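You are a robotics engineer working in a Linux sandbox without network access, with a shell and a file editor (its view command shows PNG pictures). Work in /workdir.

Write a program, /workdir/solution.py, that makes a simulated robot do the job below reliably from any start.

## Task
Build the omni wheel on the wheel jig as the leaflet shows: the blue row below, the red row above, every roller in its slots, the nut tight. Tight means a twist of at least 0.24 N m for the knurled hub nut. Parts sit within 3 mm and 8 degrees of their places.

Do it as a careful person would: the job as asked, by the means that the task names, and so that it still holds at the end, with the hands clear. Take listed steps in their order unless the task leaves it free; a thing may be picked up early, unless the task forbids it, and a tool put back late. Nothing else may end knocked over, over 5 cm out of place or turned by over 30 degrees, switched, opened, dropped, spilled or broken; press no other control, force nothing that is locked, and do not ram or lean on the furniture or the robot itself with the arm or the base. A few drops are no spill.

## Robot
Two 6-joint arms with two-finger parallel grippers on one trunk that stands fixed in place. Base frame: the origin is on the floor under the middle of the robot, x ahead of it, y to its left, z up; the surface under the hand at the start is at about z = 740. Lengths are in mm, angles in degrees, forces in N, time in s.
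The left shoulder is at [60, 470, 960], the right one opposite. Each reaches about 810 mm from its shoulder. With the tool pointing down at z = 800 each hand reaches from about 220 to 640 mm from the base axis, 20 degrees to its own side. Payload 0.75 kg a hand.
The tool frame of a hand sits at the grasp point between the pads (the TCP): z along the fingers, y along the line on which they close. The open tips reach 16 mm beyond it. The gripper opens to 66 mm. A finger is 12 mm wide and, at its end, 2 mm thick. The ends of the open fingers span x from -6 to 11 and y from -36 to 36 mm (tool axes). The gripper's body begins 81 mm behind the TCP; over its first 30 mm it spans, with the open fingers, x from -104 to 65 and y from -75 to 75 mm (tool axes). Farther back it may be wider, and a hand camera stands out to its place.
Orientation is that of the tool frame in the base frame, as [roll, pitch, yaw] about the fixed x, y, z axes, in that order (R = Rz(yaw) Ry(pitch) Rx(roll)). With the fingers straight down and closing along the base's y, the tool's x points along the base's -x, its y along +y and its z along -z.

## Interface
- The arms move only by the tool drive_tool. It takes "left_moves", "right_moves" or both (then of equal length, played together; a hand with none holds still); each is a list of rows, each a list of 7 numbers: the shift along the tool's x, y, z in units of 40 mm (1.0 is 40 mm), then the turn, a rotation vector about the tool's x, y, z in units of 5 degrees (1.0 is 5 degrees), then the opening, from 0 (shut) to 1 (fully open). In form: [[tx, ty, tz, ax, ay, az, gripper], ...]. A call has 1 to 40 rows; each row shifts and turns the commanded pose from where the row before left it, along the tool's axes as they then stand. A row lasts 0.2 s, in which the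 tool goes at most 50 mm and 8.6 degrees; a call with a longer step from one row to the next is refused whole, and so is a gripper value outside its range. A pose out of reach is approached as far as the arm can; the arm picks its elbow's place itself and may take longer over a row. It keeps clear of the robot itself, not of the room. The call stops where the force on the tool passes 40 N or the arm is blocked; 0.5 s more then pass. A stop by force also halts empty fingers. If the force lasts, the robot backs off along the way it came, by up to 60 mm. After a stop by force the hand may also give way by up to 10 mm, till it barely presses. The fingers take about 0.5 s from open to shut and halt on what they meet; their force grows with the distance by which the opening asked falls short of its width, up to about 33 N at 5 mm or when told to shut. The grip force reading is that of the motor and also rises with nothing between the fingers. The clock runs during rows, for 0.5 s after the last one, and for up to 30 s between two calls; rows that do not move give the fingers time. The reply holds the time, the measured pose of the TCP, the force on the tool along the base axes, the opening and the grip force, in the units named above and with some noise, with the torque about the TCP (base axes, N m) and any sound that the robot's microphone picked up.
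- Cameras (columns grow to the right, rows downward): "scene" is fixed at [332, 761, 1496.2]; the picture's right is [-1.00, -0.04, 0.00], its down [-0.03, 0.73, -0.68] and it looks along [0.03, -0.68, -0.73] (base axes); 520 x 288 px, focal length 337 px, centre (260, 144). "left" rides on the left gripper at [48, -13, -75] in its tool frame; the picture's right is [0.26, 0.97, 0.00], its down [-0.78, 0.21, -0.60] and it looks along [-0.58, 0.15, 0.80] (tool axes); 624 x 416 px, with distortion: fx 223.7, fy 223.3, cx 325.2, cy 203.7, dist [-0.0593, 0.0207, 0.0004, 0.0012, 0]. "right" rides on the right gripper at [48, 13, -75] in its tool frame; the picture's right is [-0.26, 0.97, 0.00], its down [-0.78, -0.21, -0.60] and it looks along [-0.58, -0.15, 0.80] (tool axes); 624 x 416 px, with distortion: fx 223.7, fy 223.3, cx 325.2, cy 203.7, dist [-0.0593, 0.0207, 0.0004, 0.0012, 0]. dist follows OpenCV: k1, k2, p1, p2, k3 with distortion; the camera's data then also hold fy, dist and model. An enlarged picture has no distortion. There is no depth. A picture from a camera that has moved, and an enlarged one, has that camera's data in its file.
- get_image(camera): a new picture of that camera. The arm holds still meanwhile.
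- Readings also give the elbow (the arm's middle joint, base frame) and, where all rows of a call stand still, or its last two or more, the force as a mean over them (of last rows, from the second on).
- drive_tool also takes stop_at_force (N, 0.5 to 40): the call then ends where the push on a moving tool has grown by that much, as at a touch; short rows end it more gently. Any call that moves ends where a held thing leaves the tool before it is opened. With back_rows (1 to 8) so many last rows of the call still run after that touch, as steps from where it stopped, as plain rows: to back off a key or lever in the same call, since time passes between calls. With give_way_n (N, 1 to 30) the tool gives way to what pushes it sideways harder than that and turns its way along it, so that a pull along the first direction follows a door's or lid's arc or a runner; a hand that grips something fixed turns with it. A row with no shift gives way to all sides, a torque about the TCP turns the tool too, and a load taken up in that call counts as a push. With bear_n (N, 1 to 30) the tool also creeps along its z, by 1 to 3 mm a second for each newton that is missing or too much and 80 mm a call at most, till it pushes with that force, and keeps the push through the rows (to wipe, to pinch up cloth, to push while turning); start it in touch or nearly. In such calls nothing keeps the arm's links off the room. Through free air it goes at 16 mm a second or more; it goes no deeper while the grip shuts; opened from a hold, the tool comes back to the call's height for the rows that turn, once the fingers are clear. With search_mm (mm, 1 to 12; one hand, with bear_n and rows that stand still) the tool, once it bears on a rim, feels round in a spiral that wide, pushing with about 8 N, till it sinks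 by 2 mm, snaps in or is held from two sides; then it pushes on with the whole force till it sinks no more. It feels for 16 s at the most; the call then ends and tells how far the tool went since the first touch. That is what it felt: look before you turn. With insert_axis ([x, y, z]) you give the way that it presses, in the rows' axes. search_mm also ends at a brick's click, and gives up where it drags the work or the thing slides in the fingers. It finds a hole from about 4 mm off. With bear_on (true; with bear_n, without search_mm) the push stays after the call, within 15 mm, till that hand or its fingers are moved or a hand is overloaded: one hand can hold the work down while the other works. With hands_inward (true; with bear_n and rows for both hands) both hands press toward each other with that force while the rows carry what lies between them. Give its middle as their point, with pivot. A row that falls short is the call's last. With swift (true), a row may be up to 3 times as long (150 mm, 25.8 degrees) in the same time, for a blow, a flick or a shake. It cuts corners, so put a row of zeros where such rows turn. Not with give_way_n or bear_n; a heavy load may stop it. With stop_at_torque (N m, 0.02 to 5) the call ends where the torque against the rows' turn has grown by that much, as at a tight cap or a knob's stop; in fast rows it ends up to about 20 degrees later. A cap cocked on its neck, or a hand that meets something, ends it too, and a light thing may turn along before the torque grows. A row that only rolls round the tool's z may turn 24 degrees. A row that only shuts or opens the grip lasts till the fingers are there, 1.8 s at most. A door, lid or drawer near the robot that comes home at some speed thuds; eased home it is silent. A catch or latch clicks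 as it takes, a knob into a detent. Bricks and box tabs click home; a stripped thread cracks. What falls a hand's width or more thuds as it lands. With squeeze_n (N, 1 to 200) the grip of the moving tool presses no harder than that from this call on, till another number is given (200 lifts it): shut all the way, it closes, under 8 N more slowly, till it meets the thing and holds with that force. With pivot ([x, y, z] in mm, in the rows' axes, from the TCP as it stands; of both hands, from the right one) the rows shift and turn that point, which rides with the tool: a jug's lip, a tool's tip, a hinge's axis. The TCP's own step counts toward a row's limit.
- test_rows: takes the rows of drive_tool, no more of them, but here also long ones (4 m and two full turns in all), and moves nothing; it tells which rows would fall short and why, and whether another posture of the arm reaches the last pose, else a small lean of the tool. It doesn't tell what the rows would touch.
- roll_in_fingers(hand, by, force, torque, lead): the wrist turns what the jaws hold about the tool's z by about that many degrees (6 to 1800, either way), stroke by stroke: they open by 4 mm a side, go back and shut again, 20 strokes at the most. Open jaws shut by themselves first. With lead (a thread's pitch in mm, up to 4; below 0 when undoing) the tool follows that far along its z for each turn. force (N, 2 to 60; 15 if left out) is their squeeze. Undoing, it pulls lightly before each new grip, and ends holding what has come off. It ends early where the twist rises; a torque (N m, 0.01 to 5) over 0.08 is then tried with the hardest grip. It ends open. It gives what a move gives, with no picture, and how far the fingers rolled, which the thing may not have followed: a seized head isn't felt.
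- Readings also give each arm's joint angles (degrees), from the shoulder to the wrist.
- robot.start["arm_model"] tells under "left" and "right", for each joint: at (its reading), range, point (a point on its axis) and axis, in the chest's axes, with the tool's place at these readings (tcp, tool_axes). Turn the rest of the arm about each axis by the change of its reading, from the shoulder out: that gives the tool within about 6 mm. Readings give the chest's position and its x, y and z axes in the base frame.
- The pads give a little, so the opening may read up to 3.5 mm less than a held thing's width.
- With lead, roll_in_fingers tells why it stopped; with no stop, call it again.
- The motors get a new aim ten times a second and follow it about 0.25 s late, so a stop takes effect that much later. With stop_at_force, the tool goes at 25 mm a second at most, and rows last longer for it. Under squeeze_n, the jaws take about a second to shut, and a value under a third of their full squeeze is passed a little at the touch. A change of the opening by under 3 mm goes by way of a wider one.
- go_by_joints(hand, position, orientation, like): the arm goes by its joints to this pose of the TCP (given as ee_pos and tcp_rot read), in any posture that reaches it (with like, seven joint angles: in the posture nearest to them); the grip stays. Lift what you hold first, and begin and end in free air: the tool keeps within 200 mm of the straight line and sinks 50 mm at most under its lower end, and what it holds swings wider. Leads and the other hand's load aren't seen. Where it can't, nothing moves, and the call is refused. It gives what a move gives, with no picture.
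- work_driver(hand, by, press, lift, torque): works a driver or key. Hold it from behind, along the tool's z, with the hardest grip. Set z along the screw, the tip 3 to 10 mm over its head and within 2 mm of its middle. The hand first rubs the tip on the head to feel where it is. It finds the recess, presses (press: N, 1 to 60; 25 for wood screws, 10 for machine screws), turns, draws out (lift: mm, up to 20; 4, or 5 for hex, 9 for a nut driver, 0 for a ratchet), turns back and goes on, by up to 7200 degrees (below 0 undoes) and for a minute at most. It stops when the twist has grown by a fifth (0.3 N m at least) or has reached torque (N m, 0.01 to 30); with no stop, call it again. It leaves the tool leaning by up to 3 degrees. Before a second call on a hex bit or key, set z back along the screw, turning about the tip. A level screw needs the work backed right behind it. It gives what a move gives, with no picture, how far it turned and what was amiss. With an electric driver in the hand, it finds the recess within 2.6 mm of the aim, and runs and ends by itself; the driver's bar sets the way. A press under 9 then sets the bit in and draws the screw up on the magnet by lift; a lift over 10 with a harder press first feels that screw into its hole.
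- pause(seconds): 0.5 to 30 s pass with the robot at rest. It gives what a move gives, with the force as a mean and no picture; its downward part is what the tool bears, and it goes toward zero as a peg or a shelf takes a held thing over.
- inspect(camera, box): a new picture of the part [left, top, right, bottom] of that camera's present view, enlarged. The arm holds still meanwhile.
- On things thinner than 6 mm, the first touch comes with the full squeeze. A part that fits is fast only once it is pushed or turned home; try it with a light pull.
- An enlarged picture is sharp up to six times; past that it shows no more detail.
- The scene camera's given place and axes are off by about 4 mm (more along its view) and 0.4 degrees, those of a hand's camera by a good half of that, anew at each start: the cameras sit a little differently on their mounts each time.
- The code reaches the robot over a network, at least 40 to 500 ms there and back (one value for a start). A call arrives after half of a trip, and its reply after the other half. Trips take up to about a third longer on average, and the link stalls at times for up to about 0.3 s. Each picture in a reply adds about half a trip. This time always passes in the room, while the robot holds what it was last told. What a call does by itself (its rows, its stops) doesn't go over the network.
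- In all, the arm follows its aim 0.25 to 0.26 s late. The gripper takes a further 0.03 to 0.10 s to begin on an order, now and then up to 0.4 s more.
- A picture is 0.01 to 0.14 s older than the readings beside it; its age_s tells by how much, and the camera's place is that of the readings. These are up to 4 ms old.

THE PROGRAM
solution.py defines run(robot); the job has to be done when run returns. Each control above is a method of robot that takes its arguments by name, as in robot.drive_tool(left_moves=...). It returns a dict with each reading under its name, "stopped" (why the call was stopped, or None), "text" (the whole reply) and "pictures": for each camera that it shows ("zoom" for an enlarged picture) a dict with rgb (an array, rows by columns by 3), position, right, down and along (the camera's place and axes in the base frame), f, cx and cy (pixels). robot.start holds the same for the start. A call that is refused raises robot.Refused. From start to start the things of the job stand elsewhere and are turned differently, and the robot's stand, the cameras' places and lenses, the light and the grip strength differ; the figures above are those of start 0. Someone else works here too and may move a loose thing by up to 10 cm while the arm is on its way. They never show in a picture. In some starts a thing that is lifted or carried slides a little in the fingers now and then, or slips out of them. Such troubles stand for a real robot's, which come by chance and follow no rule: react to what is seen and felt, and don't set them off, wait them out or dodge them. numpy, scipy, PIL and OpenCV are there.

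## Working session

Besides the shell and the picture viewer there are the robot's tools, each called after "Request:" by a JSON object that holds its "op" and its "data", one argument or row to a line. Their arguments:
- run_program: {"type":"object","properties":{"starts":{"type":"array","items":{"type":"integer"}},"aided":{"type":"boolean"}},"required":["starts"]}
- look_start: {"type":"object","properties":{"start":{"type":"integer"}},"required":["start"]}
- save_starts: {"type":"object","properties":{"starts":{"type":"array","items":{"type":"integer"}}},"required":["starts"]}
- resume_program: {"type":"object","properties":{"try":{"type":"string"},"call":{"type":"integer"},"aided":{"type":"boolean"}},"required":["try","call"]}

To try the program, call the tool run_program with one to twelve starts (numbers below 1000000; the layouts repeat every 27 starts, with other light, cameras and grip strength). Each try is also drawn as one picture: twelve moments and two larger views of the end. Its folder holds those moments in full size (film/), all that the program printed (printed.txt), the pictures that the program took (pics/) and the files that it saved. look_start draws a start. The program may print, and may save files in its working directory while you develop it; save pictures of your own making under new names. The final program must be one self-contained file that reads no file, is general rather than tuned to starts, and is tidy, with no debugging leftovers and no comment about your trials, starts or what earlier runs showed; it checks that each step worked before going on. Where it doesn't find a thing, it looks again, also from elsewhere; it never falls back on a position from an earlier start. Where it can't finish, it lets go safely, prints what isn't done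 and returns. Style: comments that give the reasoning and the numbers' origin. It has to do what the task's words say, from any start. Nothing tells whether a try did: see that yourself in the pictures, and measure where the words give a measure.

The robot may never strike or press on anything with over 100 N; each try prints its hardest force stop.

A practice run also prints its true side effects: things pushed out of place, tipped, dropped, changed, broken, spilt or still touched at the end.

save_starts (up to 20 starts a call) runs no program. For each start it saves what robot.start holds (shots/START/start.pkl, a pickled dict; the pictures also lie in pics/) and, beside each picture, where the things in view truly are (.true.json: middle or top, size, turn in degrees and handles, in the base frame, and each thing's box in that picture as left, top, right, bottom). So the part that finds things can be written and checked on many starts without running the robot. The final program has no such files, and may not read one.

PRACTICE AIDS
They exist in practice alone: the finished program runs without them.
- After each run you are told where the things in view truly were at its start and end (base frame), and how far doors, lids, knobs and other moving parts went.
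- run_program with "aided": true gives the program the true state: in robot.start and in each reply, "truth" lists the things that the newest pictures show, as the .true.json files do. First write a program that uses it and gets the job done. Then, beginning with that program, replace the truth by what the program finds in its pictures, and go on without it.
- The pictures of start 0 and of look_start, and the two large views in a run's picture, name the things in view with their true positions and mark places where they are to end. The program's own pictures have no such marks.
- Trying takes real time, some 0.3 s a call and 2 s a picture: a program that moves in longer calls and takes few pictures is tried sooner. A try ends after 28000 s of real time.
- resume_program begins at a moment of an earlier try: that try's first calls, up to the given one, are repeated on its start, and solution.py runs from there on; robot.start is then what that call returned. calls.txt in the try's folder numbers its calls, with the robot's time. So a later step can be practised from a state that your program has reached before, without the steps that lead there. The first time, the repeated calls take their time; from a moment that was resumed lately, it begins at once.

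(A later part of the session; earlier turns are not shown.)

```bash
cd /workdir && cat parts/1_geometry.py parts/2_shapes.py; cat dev/t_common.py dev/t_job.py dev/t_chaos.py dev/logw.py dev/chaos.json dev/cfg.json
```

```text
"""Builds the omni wheel on its jig, in the leaflet's order.

The hub goes into the jig's socket. Onto it go the blue disc, six rollers and the blue cover, then
the same in red, the washer and the nut, which is turned till its twist is measured to be enough.

The readings are off by degrees, and the parts fit within a millimetre. So the program
1. looks at the table from many postures, and fits the arms' errors and the things' poses together;
2. plans each move on a height map of what it has seen, by way of a rest on the table where no
   single grasp suits both ends;
3. looks at a part before taking it, in the fingers, and in its seat before going on;
4. where a check fails, sets down what it holds, looks for the part anew and repeats the step.
"""
import itertools

import cv2
import numpy as np
from scipy.linalg import block_diag
from scipy.spatial import ConvexHull
from scipy.spatial.transform import Rotation

cv2.setNumThreads(1)

TABLE = 740.0                       # the table's height, as the task gives it
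UP = np.array([0.0, 0.0, 1.0])
DICE = np.random.default_rng(0)     # varies a look or a grasp that has to be repeated
inv = np.linalg.inv
norm = np.linalg.norm


# ------------------------------------------------------------------ geometry
# A pose is a 4 x 4 matrix. Lengths are in mm and angles in degrees.

def turn(axis, angle):
    """Turn about x, y or z (0, 1, 2); an array of angles gives an array of poses."""
    c, s = np.cos(np.radians(angle)), np.sin(np.radians(angle))
    pose = np.zeros(np.shape(angle) + (4, 4)) + np.eye(4)
    i, j = (axis + 1) % 3, (axis + 2) % 3
    pose[..., i, i], pose[..., i, j], pose[..., j, i], pose[..., j, j] = c, -s, s, c
    return pose


def rx(angle):
    return turn(0, angle)


def ry(angle):
    return turn(1, angle)


def rz(angle):
    return turn(2, angle)


def shift(x=0.0, y=0.0, z=0.0):
    pose = np.eye(4)
    pose[:3, 3] = x, y, z
    return pose


def apply(pose, points):
    """Points of a body, or of an array of bodies, in the frame that the pose is given in."""
    moved = np.asarray(points, float) @ np.swapaxes(pose[..., :3, :3], -1, -2)
    return moved + (pose[:3, 3] if pose.ndim == 2 else pose[..., None, :3, 3])


def nudge(pose, step):
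    """The pose shifted by step[:3] and turned about its own origin by the vector step[3:]."""
    new = shift(*(pose[:3, 3] + step[:3]))
    new[:3, :3] = cv2.Rodrigues(np.radians(step[3:]))[0] @ pose[:3, :3]
    return new


def between(a, b):
    """The step that nudges pose a to pose b."""
    spin = Rotation.from_matrix(b[:3, :3] @ a[:3, :3].T).as_rotvec(degrees=True)
    return np.r_[b[:3, 3] - a[:3, 3], spin]


def unit(vectors):
    return vectors / (norm(vectors, axis=-1, keepdims=True) + 1e-12)


def heading(vector):
    return np.degrees(np.arctan2(vector[..., 1], vector[..., 0]))


# -------------------------------------------------------------------- shapes

class Shape:
    """A union of convex solids, each given by its corners; rims are outlines of holes in level faces."""

    def __init__(self, solids, rims=()):
        planes, self.first, edges = [], [], []      # an edge: its two ends and the normals of its two faces
        for corners in solids:
            hull = ConvexHull(corners)
            self.first.append(len(planes))
            planes += list(np.unique(hull.equations.round(4), axis=0))
            normals = hull.equations[:, :3]
            for (i, k), j in np.ndenumerate(hull.neighbors):
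                if i < j and normals[i] @ normals[j] < 0.99999:
                    edges.append([*corners[np.delete(hull.simplices[i], k)], normals[i], normals[j]])
        sharp = [n1 @ n2 < 0.6 for _, _, n1, n2 in edges]       # a hexagon's edge shows, that of a facet does not
        for rim in rims:
            normal = UP if rim[0, 2] else -UP
            edges += [[a, b, normal, normal] for a, b in zip(rim, np.roll(rim, 1, 0))]
        self.sharp = np.r_[sharp, np.ones(len(edges) - len(sharp), bool)]
        self.solids, self.planes, self.edges = solids, np.array(planes), np.array(edges)
        self.corners = np.concatenate(solids)
        self.middle = (self.corners.min(0) + self.corners.max(0)) / 2
        self.radius = norm(self.corners - self.middle, axis=1).max()

    def gap(self, points):
        """A lower bound of the points' distance from the shape; below 0 inside it."""
        heights = points @ self.planes[:, :3].T + self.planes[:, 3]
        return np.maximum.reduceat(heights, self.first, axis=1).min(1)

    def hit(self, eye, rays):
        """How many times its own length each ray runs till it meets the shape (inf: never)."""
        slope = rays @ self.planes[:, :3].T + 1e-12
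        run = -(self.planes[:, :3] @ eye + self.planes[:, 3]) / slope
        enter = np.maximum.reduceat(np.where(slope < 0, run, -np.inf), self.first, axis=1)
        leave = np.minimum.reduceat(np.where(slope > 0, run, np.inf), self.first, axis=1)
        return np.where((enter < leave) & (leave > 0), enter, np.inf).min(1)

    def outline(self, eye, count):
        """Points on the edges that an eye sees, and their outward normals across the line of sight."""
        a, b, n1, n2 = self.edges.transpose(1, 0, 2)
        front1, front2 = ((eye - a) * n1).sum(1) > 0, ((eye - a) * n2).sum(1) > 0
        used = np.flatnonzero((front1 != front2) | (front1 & self.sharp))
        lengths = norm(b - a, axis=1)[used]
        at = np.interp((np.arange(count) + 0.5) / count, np.r_[0, np.cumsum(lengths)] / lengths.sum(),
                       np.arange(len(used) + 1))
        i = used[at.astype(int)]
        points, out = a[i] + (b - a)[i] * (at % 1)[:, None], unit(n1[i] + n2[i])
        normals = unit(np.cross((b - a)[i], points - eye))
        normals *= np.where((normals * out).sum(1) < 0, -1, 1)[:, None]
        seen = self.hit(eye, points + 0.15 * np.where((front1 != front2)[i, None], normals, out) - eye) > 1
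        return points[seen], normals[seen]


def box(xs, ys, zs):
    return np.array(list(itertools.product(xs, ys, zs)), float)


def square(steps):
    return box(steps, steps, [0])


def rings(*levels, sides=24):
    """The corners of a round body, from (radius, z) pairs."""
    return np.concatenate([apply(rz(np.arange(sides) * 360 / sides), [[r, 0, z]])[:, 0] for r, z in levels])


def hexagons(*levels, by=0):
    """The corners of a six-sided body with a flat toward x, from (width across flats, z) pairs."""
    return apply(rz(30 + by), rings(*[(width / 3 ** 0.5, z) for width, z in levels], sides=6))


def star(thick):
    """A disc's plate: a six-sided core and six arms out to 48 mm, with a roller's pocket toward x."""
    arc = apply(rz(np.linspace(16.5, 43.5, 4)), [[48, 0, 0]])[:, 0]
    arm = np.r_[arc, [[26, 13.65, 0]], apply(rz(60), [[26, -13.65, 0]])]
    arm = np.r_[arm, arm + thick * UP]
    return [hexagons((54, 0), (54, thick))] + [apply(rz(60 * k), arm) for k in range(6)]


def bore(width, height, by=0):
    """The two rims of a six-sided hole."""
    return [hexagons((width, z), by=by) for z in (height, 0)]


# The sizes were measured in enlarged pictures. A frame lies in the middle of the thing's foot;
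# a roller's lies in its centre, with x along the pins. The red discs' holes are turned by 30 degrees.
POSTS = square((-63, 63))
SHAPES = {
    "jig": Shape([box((-52, 52), (-52, 52), (0, 10)), rings((26, 5), (26, 34), sides=36)],
                 [hexagons((40, 34), by=30)]),
    "socket": Shape([hexagons((40, 33.9), (40, 34), by=30)]),
    "tray": Shape([box((-90, 90), (-96, 96), (0, 8))]),
    "board": Shape([box((-90, 90), (-90, 90), (0, 5))]
                   + [rings((r, 1), (r, top)) + post for post in POSTS for r, top in ((19, 13), (9, 21))]),
    "stand": Shape([rings((25, 0), (25, 5)), rings((12, 1), (12, 14)), rings((7, 1), (7, 18))]),
    "hub": Shape([hexagons((35.7, 0), (35.7, 9)), hexagons((22, 1), (22, 56.3), (17.5, 59)),
                  rings((7, 50), (7, 65)), rings((7.9, 63), (7.9, 70.7), (6.7, 72))],
                 [rings((4, 72)), rings((6.7, 72))]),
    "blue disc": Shape(star(10), bore(22.8, 10)),
    "red disc": Shape(star(10), bore(22.8, 10, by=30)),
    "blue cover": Shape(star(4.8) + [rings((19, 1), (19, 15))], bore(22.6, 15)),
    "red cover": Shape(star(4.8) + [rings((19, 1), (19, 15))], bore(22.6, 15, by=30)),
    # What shows only on a plate's upper side: the ends of a disc's slots, and a cover's boss.
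    "slots": Shape([apply(rz(60 * k), box((35, 43), (18.6 * side, 18.7 * side), (9.9, 10)))
                    for k in range(6) for side in (-1, 1)]),
    "boss": Shape([rings((19, 4.8), (19, 15))]),
    "washer": Shape([rings((18, 0), (18, 4), sides=36)], [rings((8.9, 4))]),
    "nut": Shape([rings((16.7, 0), (16.7, 12.3), sides=36)], [rings((8.9, 12.3))]),
    "roller": Shape([apply(ry(90), rings((9, -11.8), (10.5, -6), (11.1, 0), (10.5, 6), (9, 11.8), sides=20)),
                     apply(ry(90), rings((2, -17.3), (2, 17.3), sides=10))]),
}
FIXTURES = ("jig", "tray", "board", "stand")
PLATES = ("blue disc", "red disc", "blue cover", "red cover")

# Parts on their sides, in a frame on the table under their middles. The hub rests on its flange
# and on its hexagon's end, which tips it 8.2 degrees past level.
TOPPLED = {"hub": shift(z=13.8) @ ry(98.2) @ shift(z=-36), "nut": shift(z=16.2) @ ry(90) @ shift(z=-6.15)}
# The turns that put a plate upside down and leave its star where it was.
OVER = {name: shift(z=10 if "disc" in name else 4.8) @ rx(180) for name in PLATES}

# A finger's cross-sections from the tip back, as the hand's own camera shows them:
# z, x from and to, y from and to beyond the opening.
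FINGER = np.array([(16.5, -2.5, 8, 0, 1.5), (-30, -19, 25, 4, 26), (-48, -27, 35, 5, 29), (-72, -24, 38, 5, 29)])


def finger(side, width, sections):
    corners = np.concatenate([box((x0, x1), (y0, y1), (z,)) for z, x0, x1, y0, y1 in sections])
    return (corners + [0, width / 2, 0]) * [1, side, 1]

import sys,os,pickle,traceback,time,json,fcntl,resource,ctypes,gc; sys.path.insert(0,'/workdir/dev')
from logw import Log
def fmt(w):
    if isinstance(w,(list,tuple,np.ndarray)):
        try: return '['+' '.join('%.1f'%x for x in np.ravel(w))+']'
        except Exception: return str(w)
    return '%.2f'%w if isinstance(w,(float,np.floating)) else str(w)
def note(*words):
    if words:
        with open('notes.txt','a') as f: f.write(' '.join(map(fmt,words))+'\n')
def dump(job):
    R=job.arms[0].robot;k=len(STEPS)-len(job.steps)
    S=dict(k=k,n=R.n,arms=[{a:b for a,b in vars(x).items() if a not in('robot','reply','begin')} for x in job.arms],things=[{a:b for a,b in vars(t).items() if a!='shape'} for t in job.things],
      clutter=job.clutter[::2,::2].astype(np.int16),bare=job.bare[::2,::2],working=job.working and job.working.side)
    pickle.dump(S,open('state%04d.pkl'%R.n,'wb'));gc.collect();ctypes.CDLL('libc.so.6').malloc_trim(0)
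    note('#### STATE',k,'call',R.n,'wall %.0f cpu %.0f mem %.0f'%(time.time()-R.t0,time.process_time(),resource.getrusage(0).ru_maxrss/1e3))
def restore(job,f):
    S=pickle.load(open(f,'rb'));job.arms[0].robot.n=S['n']
    for a,d in zip(job.arms,S['arms']):
        vars(a).update(d)
        if a.side==S['working']: job.working=a
    for d in S['things']:
        t=Thing(d['name'],d['pose']);vars(t).update(d);job.things.append(t)
    job.clutter,job.bare=[x.repeat(2,0).repeat(2,1) for x in (S['clutter'].astype(np.float32),S['bare'])];del job.steps[:S['k']]
_run,_Job=run,Job
def locked(f):
    def g(*a,**k):
        with open('/tmp/heavy%d.lock'%(os.getpid()%2),'w') as h:
            fcntl.flock(h,fcntl.LOCK_EX);r=f(*a,**k);ctypes.CDLL('libc.so.6').malloc_trim(0);return r
    return g
calibrate_roughly,Overview=locked(calibrate_roughly),locked(Overview)
class Job(_Job):
    stop=99
    def mount(s,*a):
        if s.steps and a[0]==s.steps[0][0]: dump(s)
        if len(STEPS)-len(s.steps)>=s.stop: raise Trouble('test over')
        super().mount(*a)
    def tighten(s): dump(s);super().tighten()
    def clear_jig(s): dump(s);super().clear_jig()
    def build(s):
        R=s.arms[0].robot
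        if R.start['time']>1:
            for a in s.arms: a.pause();a.begin=lambda:None
            F=json.load(open('/workdir/dev/cfg.json'))
            restore(s,F['state']);s.survey=s.inspect_jig=lambda:None
            for a in s.arms: a.pause();a.opening=OPEN;a.start_at(a.q+a.lag(a.q,0))
            exec(F['code'],globals(),{'s':s})
        try: super().build()
        except Exception as e: note('EXC',R.n,traceback.format_exc()[-900:]);raise
    def withdraw(s): super().withdraw();dump(s);note('END twist',s.twist,'steps left',len(s.steps))
def run(robot):
    try: _run(Log(robot))
    except BaseException as e: note(traceback.format_exc());print(repr(e)[:300])
# practice only: drop parts on purpose to exercise the recovery
CH=json.load(open('/workdir/dev/chaos.json'));RNG=np.random.default_rng(int(os.getcwd().split('start')[-1])+CH.get('seed',0))
_Job2=Job
class Job(_Job2):
    stop=CH['stop']
    left=dict(CH['drops'])
    def travel(s,arm,goal,lowest=TABLE):
        p=s.held
        if p and s.left.get(p.name,0)>0 and RNG.random()<CH['p'].get(p.name,1):
            s.left[p.name]-=1
            path=route(arm,goal,s.relief(),apply(inv(s.grasp),p.shape.corners[::3]),lowest)
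            k=max(1,int(len(path)*RNG.uniform(0,CH['far'])));arm.follow(path[:k],.6)
            note('CHAOS drop',arm.robot.n,p.name,(arm.pose@inv(s.grasp))[:3,3],k/len(path))
            arm.opening=min(arm.width+12,OPEN);arm.follow(path[k-1:k+3],.6);arm.grip(0,20)
            raise Trouble('chaos: the held thing left the tool')
        super().travel(arm,goal,lowest)
    def search(s,name,place):
        dump(s);note('SEARCH',s.arms[0].robot.n,name,place);super().search(name,place)
        note('SEARCHED',s.arms[0].robot.n,name,'LOST' if s.lack(name) else 'ok')
    def scan(s,scatter):
        if scatter and CH.get('trial'): raise Trouble('chaos: no scan')
        return super().scan(scatter)
    def lack(s,name): return super().lack(name)-s.gone.count(name)
    gone=[]
    def mount(s,name,holder,seat):
        if not CH.get('trial') or len(STEPS)-len(s.steps)<CH['after']: return super().mount(name,holder,seat)
        for name in CH['trial']:
            if not s.loose(name): continue
            part=s.loose(name)[RNG.integers(len(s.loose(name)))]
            try:
                for k in range(3):
                    s.left[name]=int(k<2)
                    holder,seat=(s.top(),POCKETS[RNG.integers(6)]) if name=='roller' else (s.the('hub'),STACK[name])
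                    note('TRIAL',k,name,part.middle,np.degrees(np.arccos(min(1,part.pose[2,2]))))
                    n=len(s.things);ok=s.carry(part,*((holder,seat) if k<2 else (None,None)),0)
                    if part in s.things and not ok: note('STUCK',name,part.middle);break
                    if k==2: note('FINAL',name,ok)
                    part=s.things[-1]
            except Trouble as e:
                note('GAVE UP',s.arms[0].robot.n,name,e)
                if s.lack(name): s.gone.append(name)
            s.left[name]=0
        raise Trouble('test over')
print=lambda *a:note('PRINT',*a)
import pickle,time
class Watchdog(BaseException): pass
class Log:
    """wraps robot; keeps replies without pixels (pics are in pics/NNN_cam.png)"""
    def __init__(s,robot):
        s._r=robot; s.start=robot.start; s.Refused=robot.Refused; s.n=0; s.t0=time.time(); s.f=open('log.pkl','wb'); s.put('start',{},robot.start)
    def put(s,n,kw,r):
        r=dict(r); r['pictures']={c:{k:v for k,v in p.items() if k!='rgb'} for c,p in r.get('pictures',{}).items()}
        pickle.dump((n,kw,r),s.f); s.f.flush()
    def __getattr__(s,n):
        def f(**kw):
            s.n+=1
            if s.n>3000 or time.time()-s.t0>5000: raise Watchdog('watchdog %d %.0f'%(s.n,time.time()-s.t0))
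            try: r=getattr(s._r,n)(**kw)
            except s.Refused as e: s.put(n,kw,{'text':'REFUSED '+str(e)}); raise
            s.put(n,kw,r); return r
        return f
def load(d,pics=True):
    import cv2
    out=[];f=open(d+'/log.pkl','rb')
    while True:
        try: out.append(pickle.load(f))
        except EOFError: break
    if pics:
        import glob
        F=sorted(glob.glob(d+'/pics/*_zoom.png'),key=lambda f:int(f.split('/')[-1].split('_')[0]))
        Z=[(i,r['pictures']['zoom']) for i,(n,kw,r) in enumerate(out) if n=='inspect' and 'zoom' in r['pictures']]
        if F and F[0].split('/')[-1].startswith('000'): F=F[1:]
        for (i,p),f in zip(Z,F):
            p['file']=f
            if pics is True or i in pics: p['rgb']=cv2.imread(f)[...,::-1].copy()
    return out
class Fake:
    def __init__(s,start): s.start=start
{"stop":99,"drops":{"hub":1,"blue disc":1,"blue cover":1,"red disc":1,"red cover":1,"washer":1,"nut":1,"roller":1},"p":{"hub":0.15,"blue disc":0.3,"blue cover":0.35,"red disc":0.35,"red cover":0.35,"washer":0.3,"nut":0.3,"roller":0.05},"far":1.0,"seed":100}
{"state": "/workdir/runs/024_start10/state0823.pkl", "code": "s.things.remove(min(s.loose('roller'),key=lambda t:norm(t.middle-[467,184,761])));s.inspect_wheel();s.stop=13"}
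```

```bash
cd /workdir && cat parts/4_vision.py | sed -n 200,540p
```

```text
    arm, errors, steps = view.arm, view.arm.errors, []
    for one in np.eye(len(errors)):
        arm.errors = errors + 0.01 * one
        steps.append(between(view.pose, arm.camera(view.q)) / 0.01)
    arm.errors = errors
    return np.array(steps).T


def adjust(sights, others, reaches, arms=()):
    """Fit things' poses, and the errors of `arms`, to the edges in the pictures.

    sights lists (thing, view) pairs. Each round looks for edges within the next of `reaches`.
    """
    if not sights:
        return
    things, views = [list(dict.fromkeys(column)) for column in zip(*sights)]
    size = 6 * len(things) + 18 * len(arms)
    columns = dict(zip(things, np.arange(6 * len(things)).reshape(-1, 6)))
    columns.update(zip(arms, np.arange(6 * len(things), size).reshape(-1, 18)))
    for reach in reaches:
        edges = [(thing, view, measure(thing, view, others, reach)) for thing, view in sights]
        slopes = {view: camera_slopes(view) for view in views if view.arm in arms}
        for _ in range(3):
            matrix = block_diag(*[thing.firmness for thing in things], *[np.diag(ERROR_SIZE ** -2)] * len(arms))
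            pull = matrix @ np.concatenate([between(thing.expected, thing.pose) for thing in things]
                                           + [arm.errors for arm in arms])
            for thing, view, found in edges:
                if found is None or len(found[0]) < 12:
                    continue
                points, planes = apply(thing.pose, found[0]), found[1] @ view.pose[:3, :3].T
                miss = ((points - view.eye) * planes).sum(1)
                slope, used = np.c_[planes, np.radians(np.cross(points - thing.pose[:3, 3], planes))], columns[thing]
                if view in slopes:
                    lens = -np.c_[planes, np.radians(np.cross(points - view.eye, planes))]
                    slope, used = np.c_[slope, lens @ slopes[view]], np.r_[used, columns[view.arm]]
                # Stray edges lose their weight; neighbouring points err alike, so twelve count as one.
                scale = max(np.hypot(0.2, 0.4 * found[2]), 1.3 * np.median(np.abs(miss)))
                weight = (1 + (miss / scale) ** 2 / 2) ** -2 / scale ** 2 / 12
                matrix[np.ix_(used, used)] += slope.T * weight @ slope
                pull[used] += slope.T @ (weight * miss)
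            step = -np.linalg.solve(matrix, pull)
            for thing in things:
                thing.pose = nudge(thing.pose, step[columns[thing]])
            for arm in arms:
                arm.errors = arm.errors + step[columns[arm]]
            for view in slopes:
                view.update()


def agreement(thing, views, others, grain=1.0, shifts=np.zeros((1, 3))):
    """The share of the thing's outline that lies on like-turned edges in the views, for each of its shifts.

    The worst of its four sides counts for half: the end of a black bar has three sides of a roller.
    So has an empty pocket, and therefore a roller must also be black inside its outline.
    """
    total, count = np.zeros((len(shifts), 4)), np.zeros(4)
    for view in views:
        points, normals = visible_edges(thing, view, others, int(40 + 1.5 * thing.shape.radius))
        if len(points):
            along = unit(np.cross(normals, points - view.eye))
            dx, dy = unit(view.pixels(points + along) - view.pixels(points)).T
            level = round(np.log2(max(grain * view.f / norm(thing.middle - view.eye), 1)))
            field = view.edges_at(points + shifts[:, None], level)
            sides = np.round(heading(apply(inv(thing.pose), points)) / 90)[:, None] % 4 == np.arange(4)
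            total += (field[..., 0] * (dy * dy - dx * dx) - field[..., 1] * (2 * dx * dy)) @ sides
            count += sides.sum(0)
            if thing.name == "roller":
                inner = sample(view.rgb, view.pixels(thing.middle + 8 * unit(points - thing.middle) + shifts[:, None]))
                total -= ((inner.max(2) > 115) | (np.ptp(inner, axis=2) > 5 + 0.22 * inner.max(2))) @ (1.0 * sides)
    mean = total.sum(1, keepdims=True) / (count.sum() + 10)
    return (mean + (total + 10 * mean) / (count + 10)).min(1) / 2


def best_views(views, point, count):
    """The views that show a point largest and from highest above."""
    showing = [view for view in views if sample(view.free, view.pixels(point + square((-9, 9)))).all()]
    showing.sort(key=lambda view: norm(point - view.eye) ** 3 / view.f / (view.eye[2] - point[2]) ** 2)
    return showing[:count]


def seek(thing, views, others, span, rises, turns, grain=1.6):
    """Try the thing in each of these turns at all places within `span` mm; keep the best and give its agreement."""
    steps = np.linspace(-span, span, 2 * int(span / grain) + 1)
    shifts, origin, trials = box(steps, steps, rises), thing.pose, []
    for spin in turns:
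        thing.pose = nudge(origin, np.r_[0.0, 0, 0, spin])
        scores = agreement(thing, views, others, grain, shifts)
        trials.append((scores.max(), shift(*shifts[scores.argmax()]) @ thing.pose))
    score, thing.pose = max(trials, key=lambda trial: trial[0])
    return score


def ground(things, place):
    """The height of the table, or of the fixture on it, at a place."""
    heights = [TABLE]
    for thing in things:
        if thing.name in FIXTURES:
            above = apply(inv(thing.pose), [*place[:2], TABLE + 100])
            heights.append(TABLE + 100 - thing.shape.hit(above, -UP[None])[0])
    return max(heights)


def footprint(shape, pose, grid):
    """The cells of a level grid that a shape covers, seen from above."""
    mask, step = np.zeros(grid.shape[:2], np.float32), grid[0, 1, 0] - grid[0, 0, 0]
    for solid in shape.solids:
        corners = (apply(pose, solid) - grid[0, 0])[:, :2] / step
        cv2.fillConvexPoly(mask, cv2.convexHull(corners.round().astype(np.int32)), 1)
    return mask


class Overview:
    """The table from above: the median of several views, so that glints and tall things fade."""

    def __init__(self, views, bare=True):
        self.grid = level_grid(BENCH, TABLE + 11, 2.0)
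        images, shown = map(np.array, zip(*[view.from_above(self.grid) for view in views]))
        np.copyto(images, 255, where=~shown[..., None])     # what a view does not show sorts last
        images.sort(0)
        self.rgb = np.take_along_axis(images, (np.maximum(shown.sum(0) - 1, 0) // 2)[None, ..., None], 0)[0]
        self.shown = shown.any(0)
        # Colours count relative to that of the bare table, whatever the light.
        self.rgb[~self.shown] = wood = np.median(self.rgb[self.shown & bare], 0)
        tones = np.log((self.rgb + 8.0) / (wood + 8))
        self.red, self.blue, self.light = tones[..., 0] - tones[..., 1], tones[..., 2] - tones[..., 0], tones.max(2)
        # Small things stand out from what is round them, be that the table or the tray.
        self.contrast = np.log((self.rgb + 8.0) / (cv2.medianBlur(self.rgb, 45) + 8.0))

    def cue(self, name):
        """From 0 to 1, how much each cell looks like a thing of this name.

        Rollers and jig are black, tray and board are grey (so bluer than wood, but less so than the
        blue plates), and the metal parts differ from their ground in brightness or in hue.
        """
        if name == "roller":
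            cue = -self.contrast[..., 0]
        elif name == "jig":
            cue = -2 * self.light
        elif name == "tray":
            cue = np.minimum(self.blue - 0.2, self.light + 0.4) * 4 * (self.blue < 1.1)
        elif name == "board":
            cue = self.cue("tray") + 0.6 * (self.cue("blue") + self.cue("red"))
        elif name in ("hub", "washer", "nut"):
            cue = 2 * np.abs(self.contrast[..., 0]) + 4 * np.abs(self.contrast[..., 0] - self.contrast[..., 2])
        else:
            cue = 2 * self.blue - 1.6 if "blue" in name else 2 * self.red - 0.4
        return np.clip(cue, 0, 1).astype(np.float32)

    def likely_poses(self, name, turns, count):
        """Where the cue is high inside the thing's footprint and low round it."""
        shape, cue, matches, poses = SHAPES[name], self.cue(name), [], []
        half = 2 * int(shape.radius / 2) + 12
        for angle in turns:
            inner = footprint(shape, rz(angle), level_grid((-half, half + 1) * 2, 0, 2))
            outer = cv2.dilate(inner, cv2.getStructuringElement(cv2.MORPH_ELLIPSE, (11, 11))) - inner
            matches.append(cv2.filter2D(cue, -1, inner / inner.sum() - 0.7 * outer / outer.sum()))
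        match, best = np.max(matches, 0), np.argmax(matches, 0)
        match[:, :int(shape.radius / 2)] = 0      # the dark floor shows before the table's edge
        while match.max() > 0.1 and len(poses) < count:
            row, column = np.unravel_index(match.argmax(), match.shape)
            poses.append(shift(*self.grid[row, column, :2], TABLE) @ rz(turns[best[row, column]]))
            cv2.circle(match, (int(column), int(row)), int(shape.radius / 2) if shape.radius > 45 else 9, 0, -1)
        return poses


# For each kind: how many likely places to try, its symmetry and the step of the turns (degrees).
SEARCH = {"jig": (6, 90, 3), "tray": (3, 180, 3), "board": (4, 90, 3), **dict.fromkeys(PLATES, (4, 60, 5)),
          "hub": (50, 60, 10), "washer": (50, 1, 1), "nut": (50, 1, 1), "roller": (40, 180, 15)}


def spins(name, axis=UP):
    """The turns about an axis in which a thing looks different, as rotation vectors."""
    _, symmetry, step = SEARCH[name]
    return np.outer(range(0, symmetry, step), axis)


def lies_flat(thing, others):
    """Whether the thing is the right way up on the bare table, too far from anything to lean on it."""
    foot = np.array([[*thing.pose[:2, 3], TABLE + 3]])
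    return thing.name in FIXTURES or thing.name != "washer" and thing.pose[2, 2] > 0.95 and all(
        other.gap(foot)[0] > min(thing.shape.radius, 50) for other in others if other.name in FIXTURES)


def table_guesses(name, overview, others):
    """Poses on the table that are worth a try, each with the span, the rises and the turns to seek through."""
    tries, symmetry, step = SEARCH[name]
    span = 20 if name in FIXTURES else 10 if name in PLATES else 7
    taken = [(other.middle, other.shape.radius * 0.45) for other in others
             if (name in FIXTURES) >= (other.name in ("tray", "board", "stand"))]
    if name in ("hub", "washer", "nut"):    # The board's posts have much the same rings.
        taken += [(post, 20) for other in others if other.name == "board" for post in apply(other.pose, POSTS)]
    for pose in overview.likely_poses(name, np.arange(0, symmetry, step), tries):
        if all(norm(place[:2] - pose[:2, 3]) > radius for place, radius in taken):
            # The washer's stand is 14 mm high; a plate lies on its post at 13 mm, or has slid off it.
            rises = {0} if name in FIXTURES else {0, min(round(ground(others, pose[:3, 3]) - TABLE), 13)}
            rises |= {14} if name == "washer" else {4, 8, 13} if name in PLATES else set()
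            yield shift(z=11 * (name == "roller")) @ pose, span, sorted(rises), spins(name)


def jig_and_top(things):
    """The jig, and the uppermost part that has been mounted on it (or the jig again)."""
    bases = [thing for thing in things if thing.name == "jig" or thing.mounted and thing.name != "roller"]
    return [pick(bases, key=lambda thing: (thing.mounted, thing.pose[2, 3]), default=None) for pick in (min, max)]


def wheel_guesses(name, others):
    """The same for the black jig and for what has been built on it, where the overview shows nothing."""
    jig, top = jig_and_top(others)
    if not jig or name in FIXTURES:
        return
    if name == "roller":
        for place in square(range(-48, 49, 12)):
            if norm(place) > 30:                                # on the jig's plate, beside the socket
                yield jig.pose @ shift(*place), 7, (21,), spins(name)
            if 20 < norm(place) < 50 and top.name in PLATES:    # on the top plate, or partly in its pockets
                yield top.pose @ shift(*place + 17 * UP), 7, np.arange(-10, 9, 2.5), spins(name)
    elif (name == "hub") == (top is jig):                       # on the wheel's axis, at any height
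        yield top.pose, 10, np.arange(4, TABLE + 104 - top.pose[2, 3], 2), spins(name)


def fallen_guesses(name, place, others):
    """The same for all the ways in which a fall may leave a part within 140 mm of a place."""
    jig, top = jig_and_top(others)
    for spot in square(range(-120, 121, 40)) + [*place[:2], TABLE]:
        grounds = [ground(others, corner) for corner in spot + square((-20, 0, 20))]
        rises = sorted({5} | {round((height - TABLE) / 5) * 5 for height in grounds})
        yield shift(*spot + 11 * (name == "roller") * UP), 20, rises, spins(name)
        if name in TOPPLED:
            yield shift(*spot) @ TOPPLED[name], 20, rises, np.outer(range(0, 360, 8), UP)
    if name == "hub":       # with its flange on the socket's rim
        for tilt in square(range(-24, 25, 8)):
            yield nudge(jig.pose, np.r_[0, 0, 32, tilt]), 20, (-2, 1, 4), spins(name)
    elif name != "roller":  # off-centre on top of the wheel
        for spot in square((-28, 0, 28)):
            yield top.pose @ shift(*spot), 14, np.arange(6, TABLE + 104 - top.pose[2, 3], 4), spins(name)
    if name in PLATES:      # with one edge on the table and the other on the wheel's rim
        for bearing, tilt in itertools.product(range(0, 360, 15), range(24, 73, 12)):
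            pose = jig.pose @ rz(bearing) @ shift(65, 0, 45 * np.sin(np.radians(tilt))) @ ry(tilt)
            yield pose, 24, (-2, 3, 8), spins(name, pose[:3, 2])[::2]


def plausible(thing, views, others):
    """Whether a find is a thing of its own rather than a fit to the edges of something else."""
    def colours(points):
        return np.concatenate([sample(view.rgb, view.pixels(apply(thing.pose, points))) for view in views]).T

    # A plate's own colour is at least twice as bright as its green; the wood's red is 1.3 times as bright.
    if thing.name in PLATES:
        red, green, blue = colours([solid.mean(0) for solid in thing.shape.solids[1:7]])
        if np.mean(blue > 1.3 * green if "blue" in thing.name else red > 1.7 * green) < 0.4:
            return False
    # Boss, washer and nut are rings of nearly one size. Brass has over twice as much red as blue; steel is grey.
    elif thing.name in ("washer", "nut"):
        red, green, blue = colours(rings((13, 2 * thing.shape.middle[2]), sides=12))
        if np.mean((blue > 1.5 * green) | (red > 1.7 * (blue if thing.name == "nut" else green))) > 0.6:
            return False
    # A part that rests on known things touches them with half of its corners at the most.
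    gaps = [other.gap(apply(thing.pose, thing.shape.corners)) for other in others]
    buried = gaps and thing.name not in FIXTURES and np.mean(np.min(gaps, 0) < 1.5) > 0.65
    return not buried and all(norm(thing.middle - other.middle) > 15 for other in others if other.name == thing.name)


def upside_down(plate, views):
    """Whether close pictures lack what the upper side of the plate would show."""
    return agreement(Thing("slots" if "disc" in plate.name else "boss", plate.pose), views, (), 0.8)[0] < TRACE


def find(name, guesses, views, others, count):
    """The things of this name that the views show near the guesses, apart from the known ones; the best first."""
    trials, found, wheel = [], [], [other for other in others if other.mounted]
    for pose, span, rises, turns in guesses:
        thing = Thing(name, pose)
        best = best_views(views, thing.middle + np.mean(rises) * UP, 8 if name in FIXTURES else 5)
        if len(best) > 1:
            grain = 2.2 if thing.shape.radius > 45 or name == "hub" and span > 10 else 1.4
            thing.score = seek(thing, best, wheel if name == "roller" else (), span, rises, turns, grain)
            if plausible(thing, best, others):
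                trials.append(thing)
    for trial in distinct(trials, 9)[:2 * count + 8]:
        leans = [0]
        if name == "roller":        # Either end may rest on an edge, and one that has fallen may stand on its pin.
            leans += [-25, 25] * (not lies_flat(trial, others)) + [90, -52, 52] * (count < 4)
        best = best_views(views, trial.middle, 10)
        for lean in leans if best else ():
            thing = refine(trial, lean, best, others)
            if borne(thing, others, lean) if name == "roller" else plausible(thing, best, others):
                found.append(thing)
                if thing.score > CLEAR:
                    break
        if sum(thing.score > CLEAR for thing in distinct(found)) >= count and name == "roller":
            break
    return distinct(found)


def refine(trial, lean, views, others):
    """A thing fitted to the views, starting from a trial that is tipped by `lean`."""
    thing = Thing(trial.name, trial.pose @ ry(lean))
    if lean:
        seek(thing, views[:5], others, 3 + abs(lean) / 18, (-3, 0, 3, 6), np.outer((-18, 0, 18), UP))
    if lean or not lies_flat(trial, others):
        for tilt in (18, 7) if thing.middle[2] > TABLE + 40 and thing.name != "roller" else (7,):
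            seek(thing, views[:5], others, 2, (-4, -2, 0, 2, 4), square((-tilt, 0, tilt)))
        thing.expect(20, 4, 8)
    else:
        thing.expect(20, 2, 1)
    adjust([(thing, view) for view in views], others, FAR_FIT)
    thing.score = agreement(thing, views, others)[0]
    return thing


def borne(roller, others, lean):
    """Whether a roller's centre lies its radius of 11 mm from something below it, give or take 4; on its pin, more."""
    lower = [other for other in others if other.pose[2, 3] < roller.middle[2]]
    clearance = min([roller.middle[2] - TABLE] + [other.gap([roller.middle])[0] for other in lower])
    return 7.5 < clearance < 15 + abs(lean) / 20


def distinct(things, apart=19):
    """The things by falling score, without those that lie where a better one does."""
    kept = []
    for thing in sorted(things, key=lambda thing: -thing.score):
        if thing.score > 0.05 and all(norm(thing.middle - other.middle) > apart for other in kept):
            kept.append(thing)
    return kept


def calibrate_finely(arms, views, things):
    """Fit the arms' errors to the edges of things of known size; the table's height is given."""
    for thing in things:
        if lies_flat(thing, things):
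            level = shift(*thing.pose[:2, 3], TABLE + 11 * (thing.name == "roller")) @ rz(heading(thing.pose[:, 0]))
            found = thing.pose
            thing.expect(20, 0.3, 3 if thing.name == "roller" else 0.2, level)
            thing.pose = found
    sights = [(thing, view) for thing in things
              for view in best_views(views, thing.middle, 20 if thing.shape.radius > 30 else 8)]
    adjust(sights, things, FAR_FIT, arms)
```

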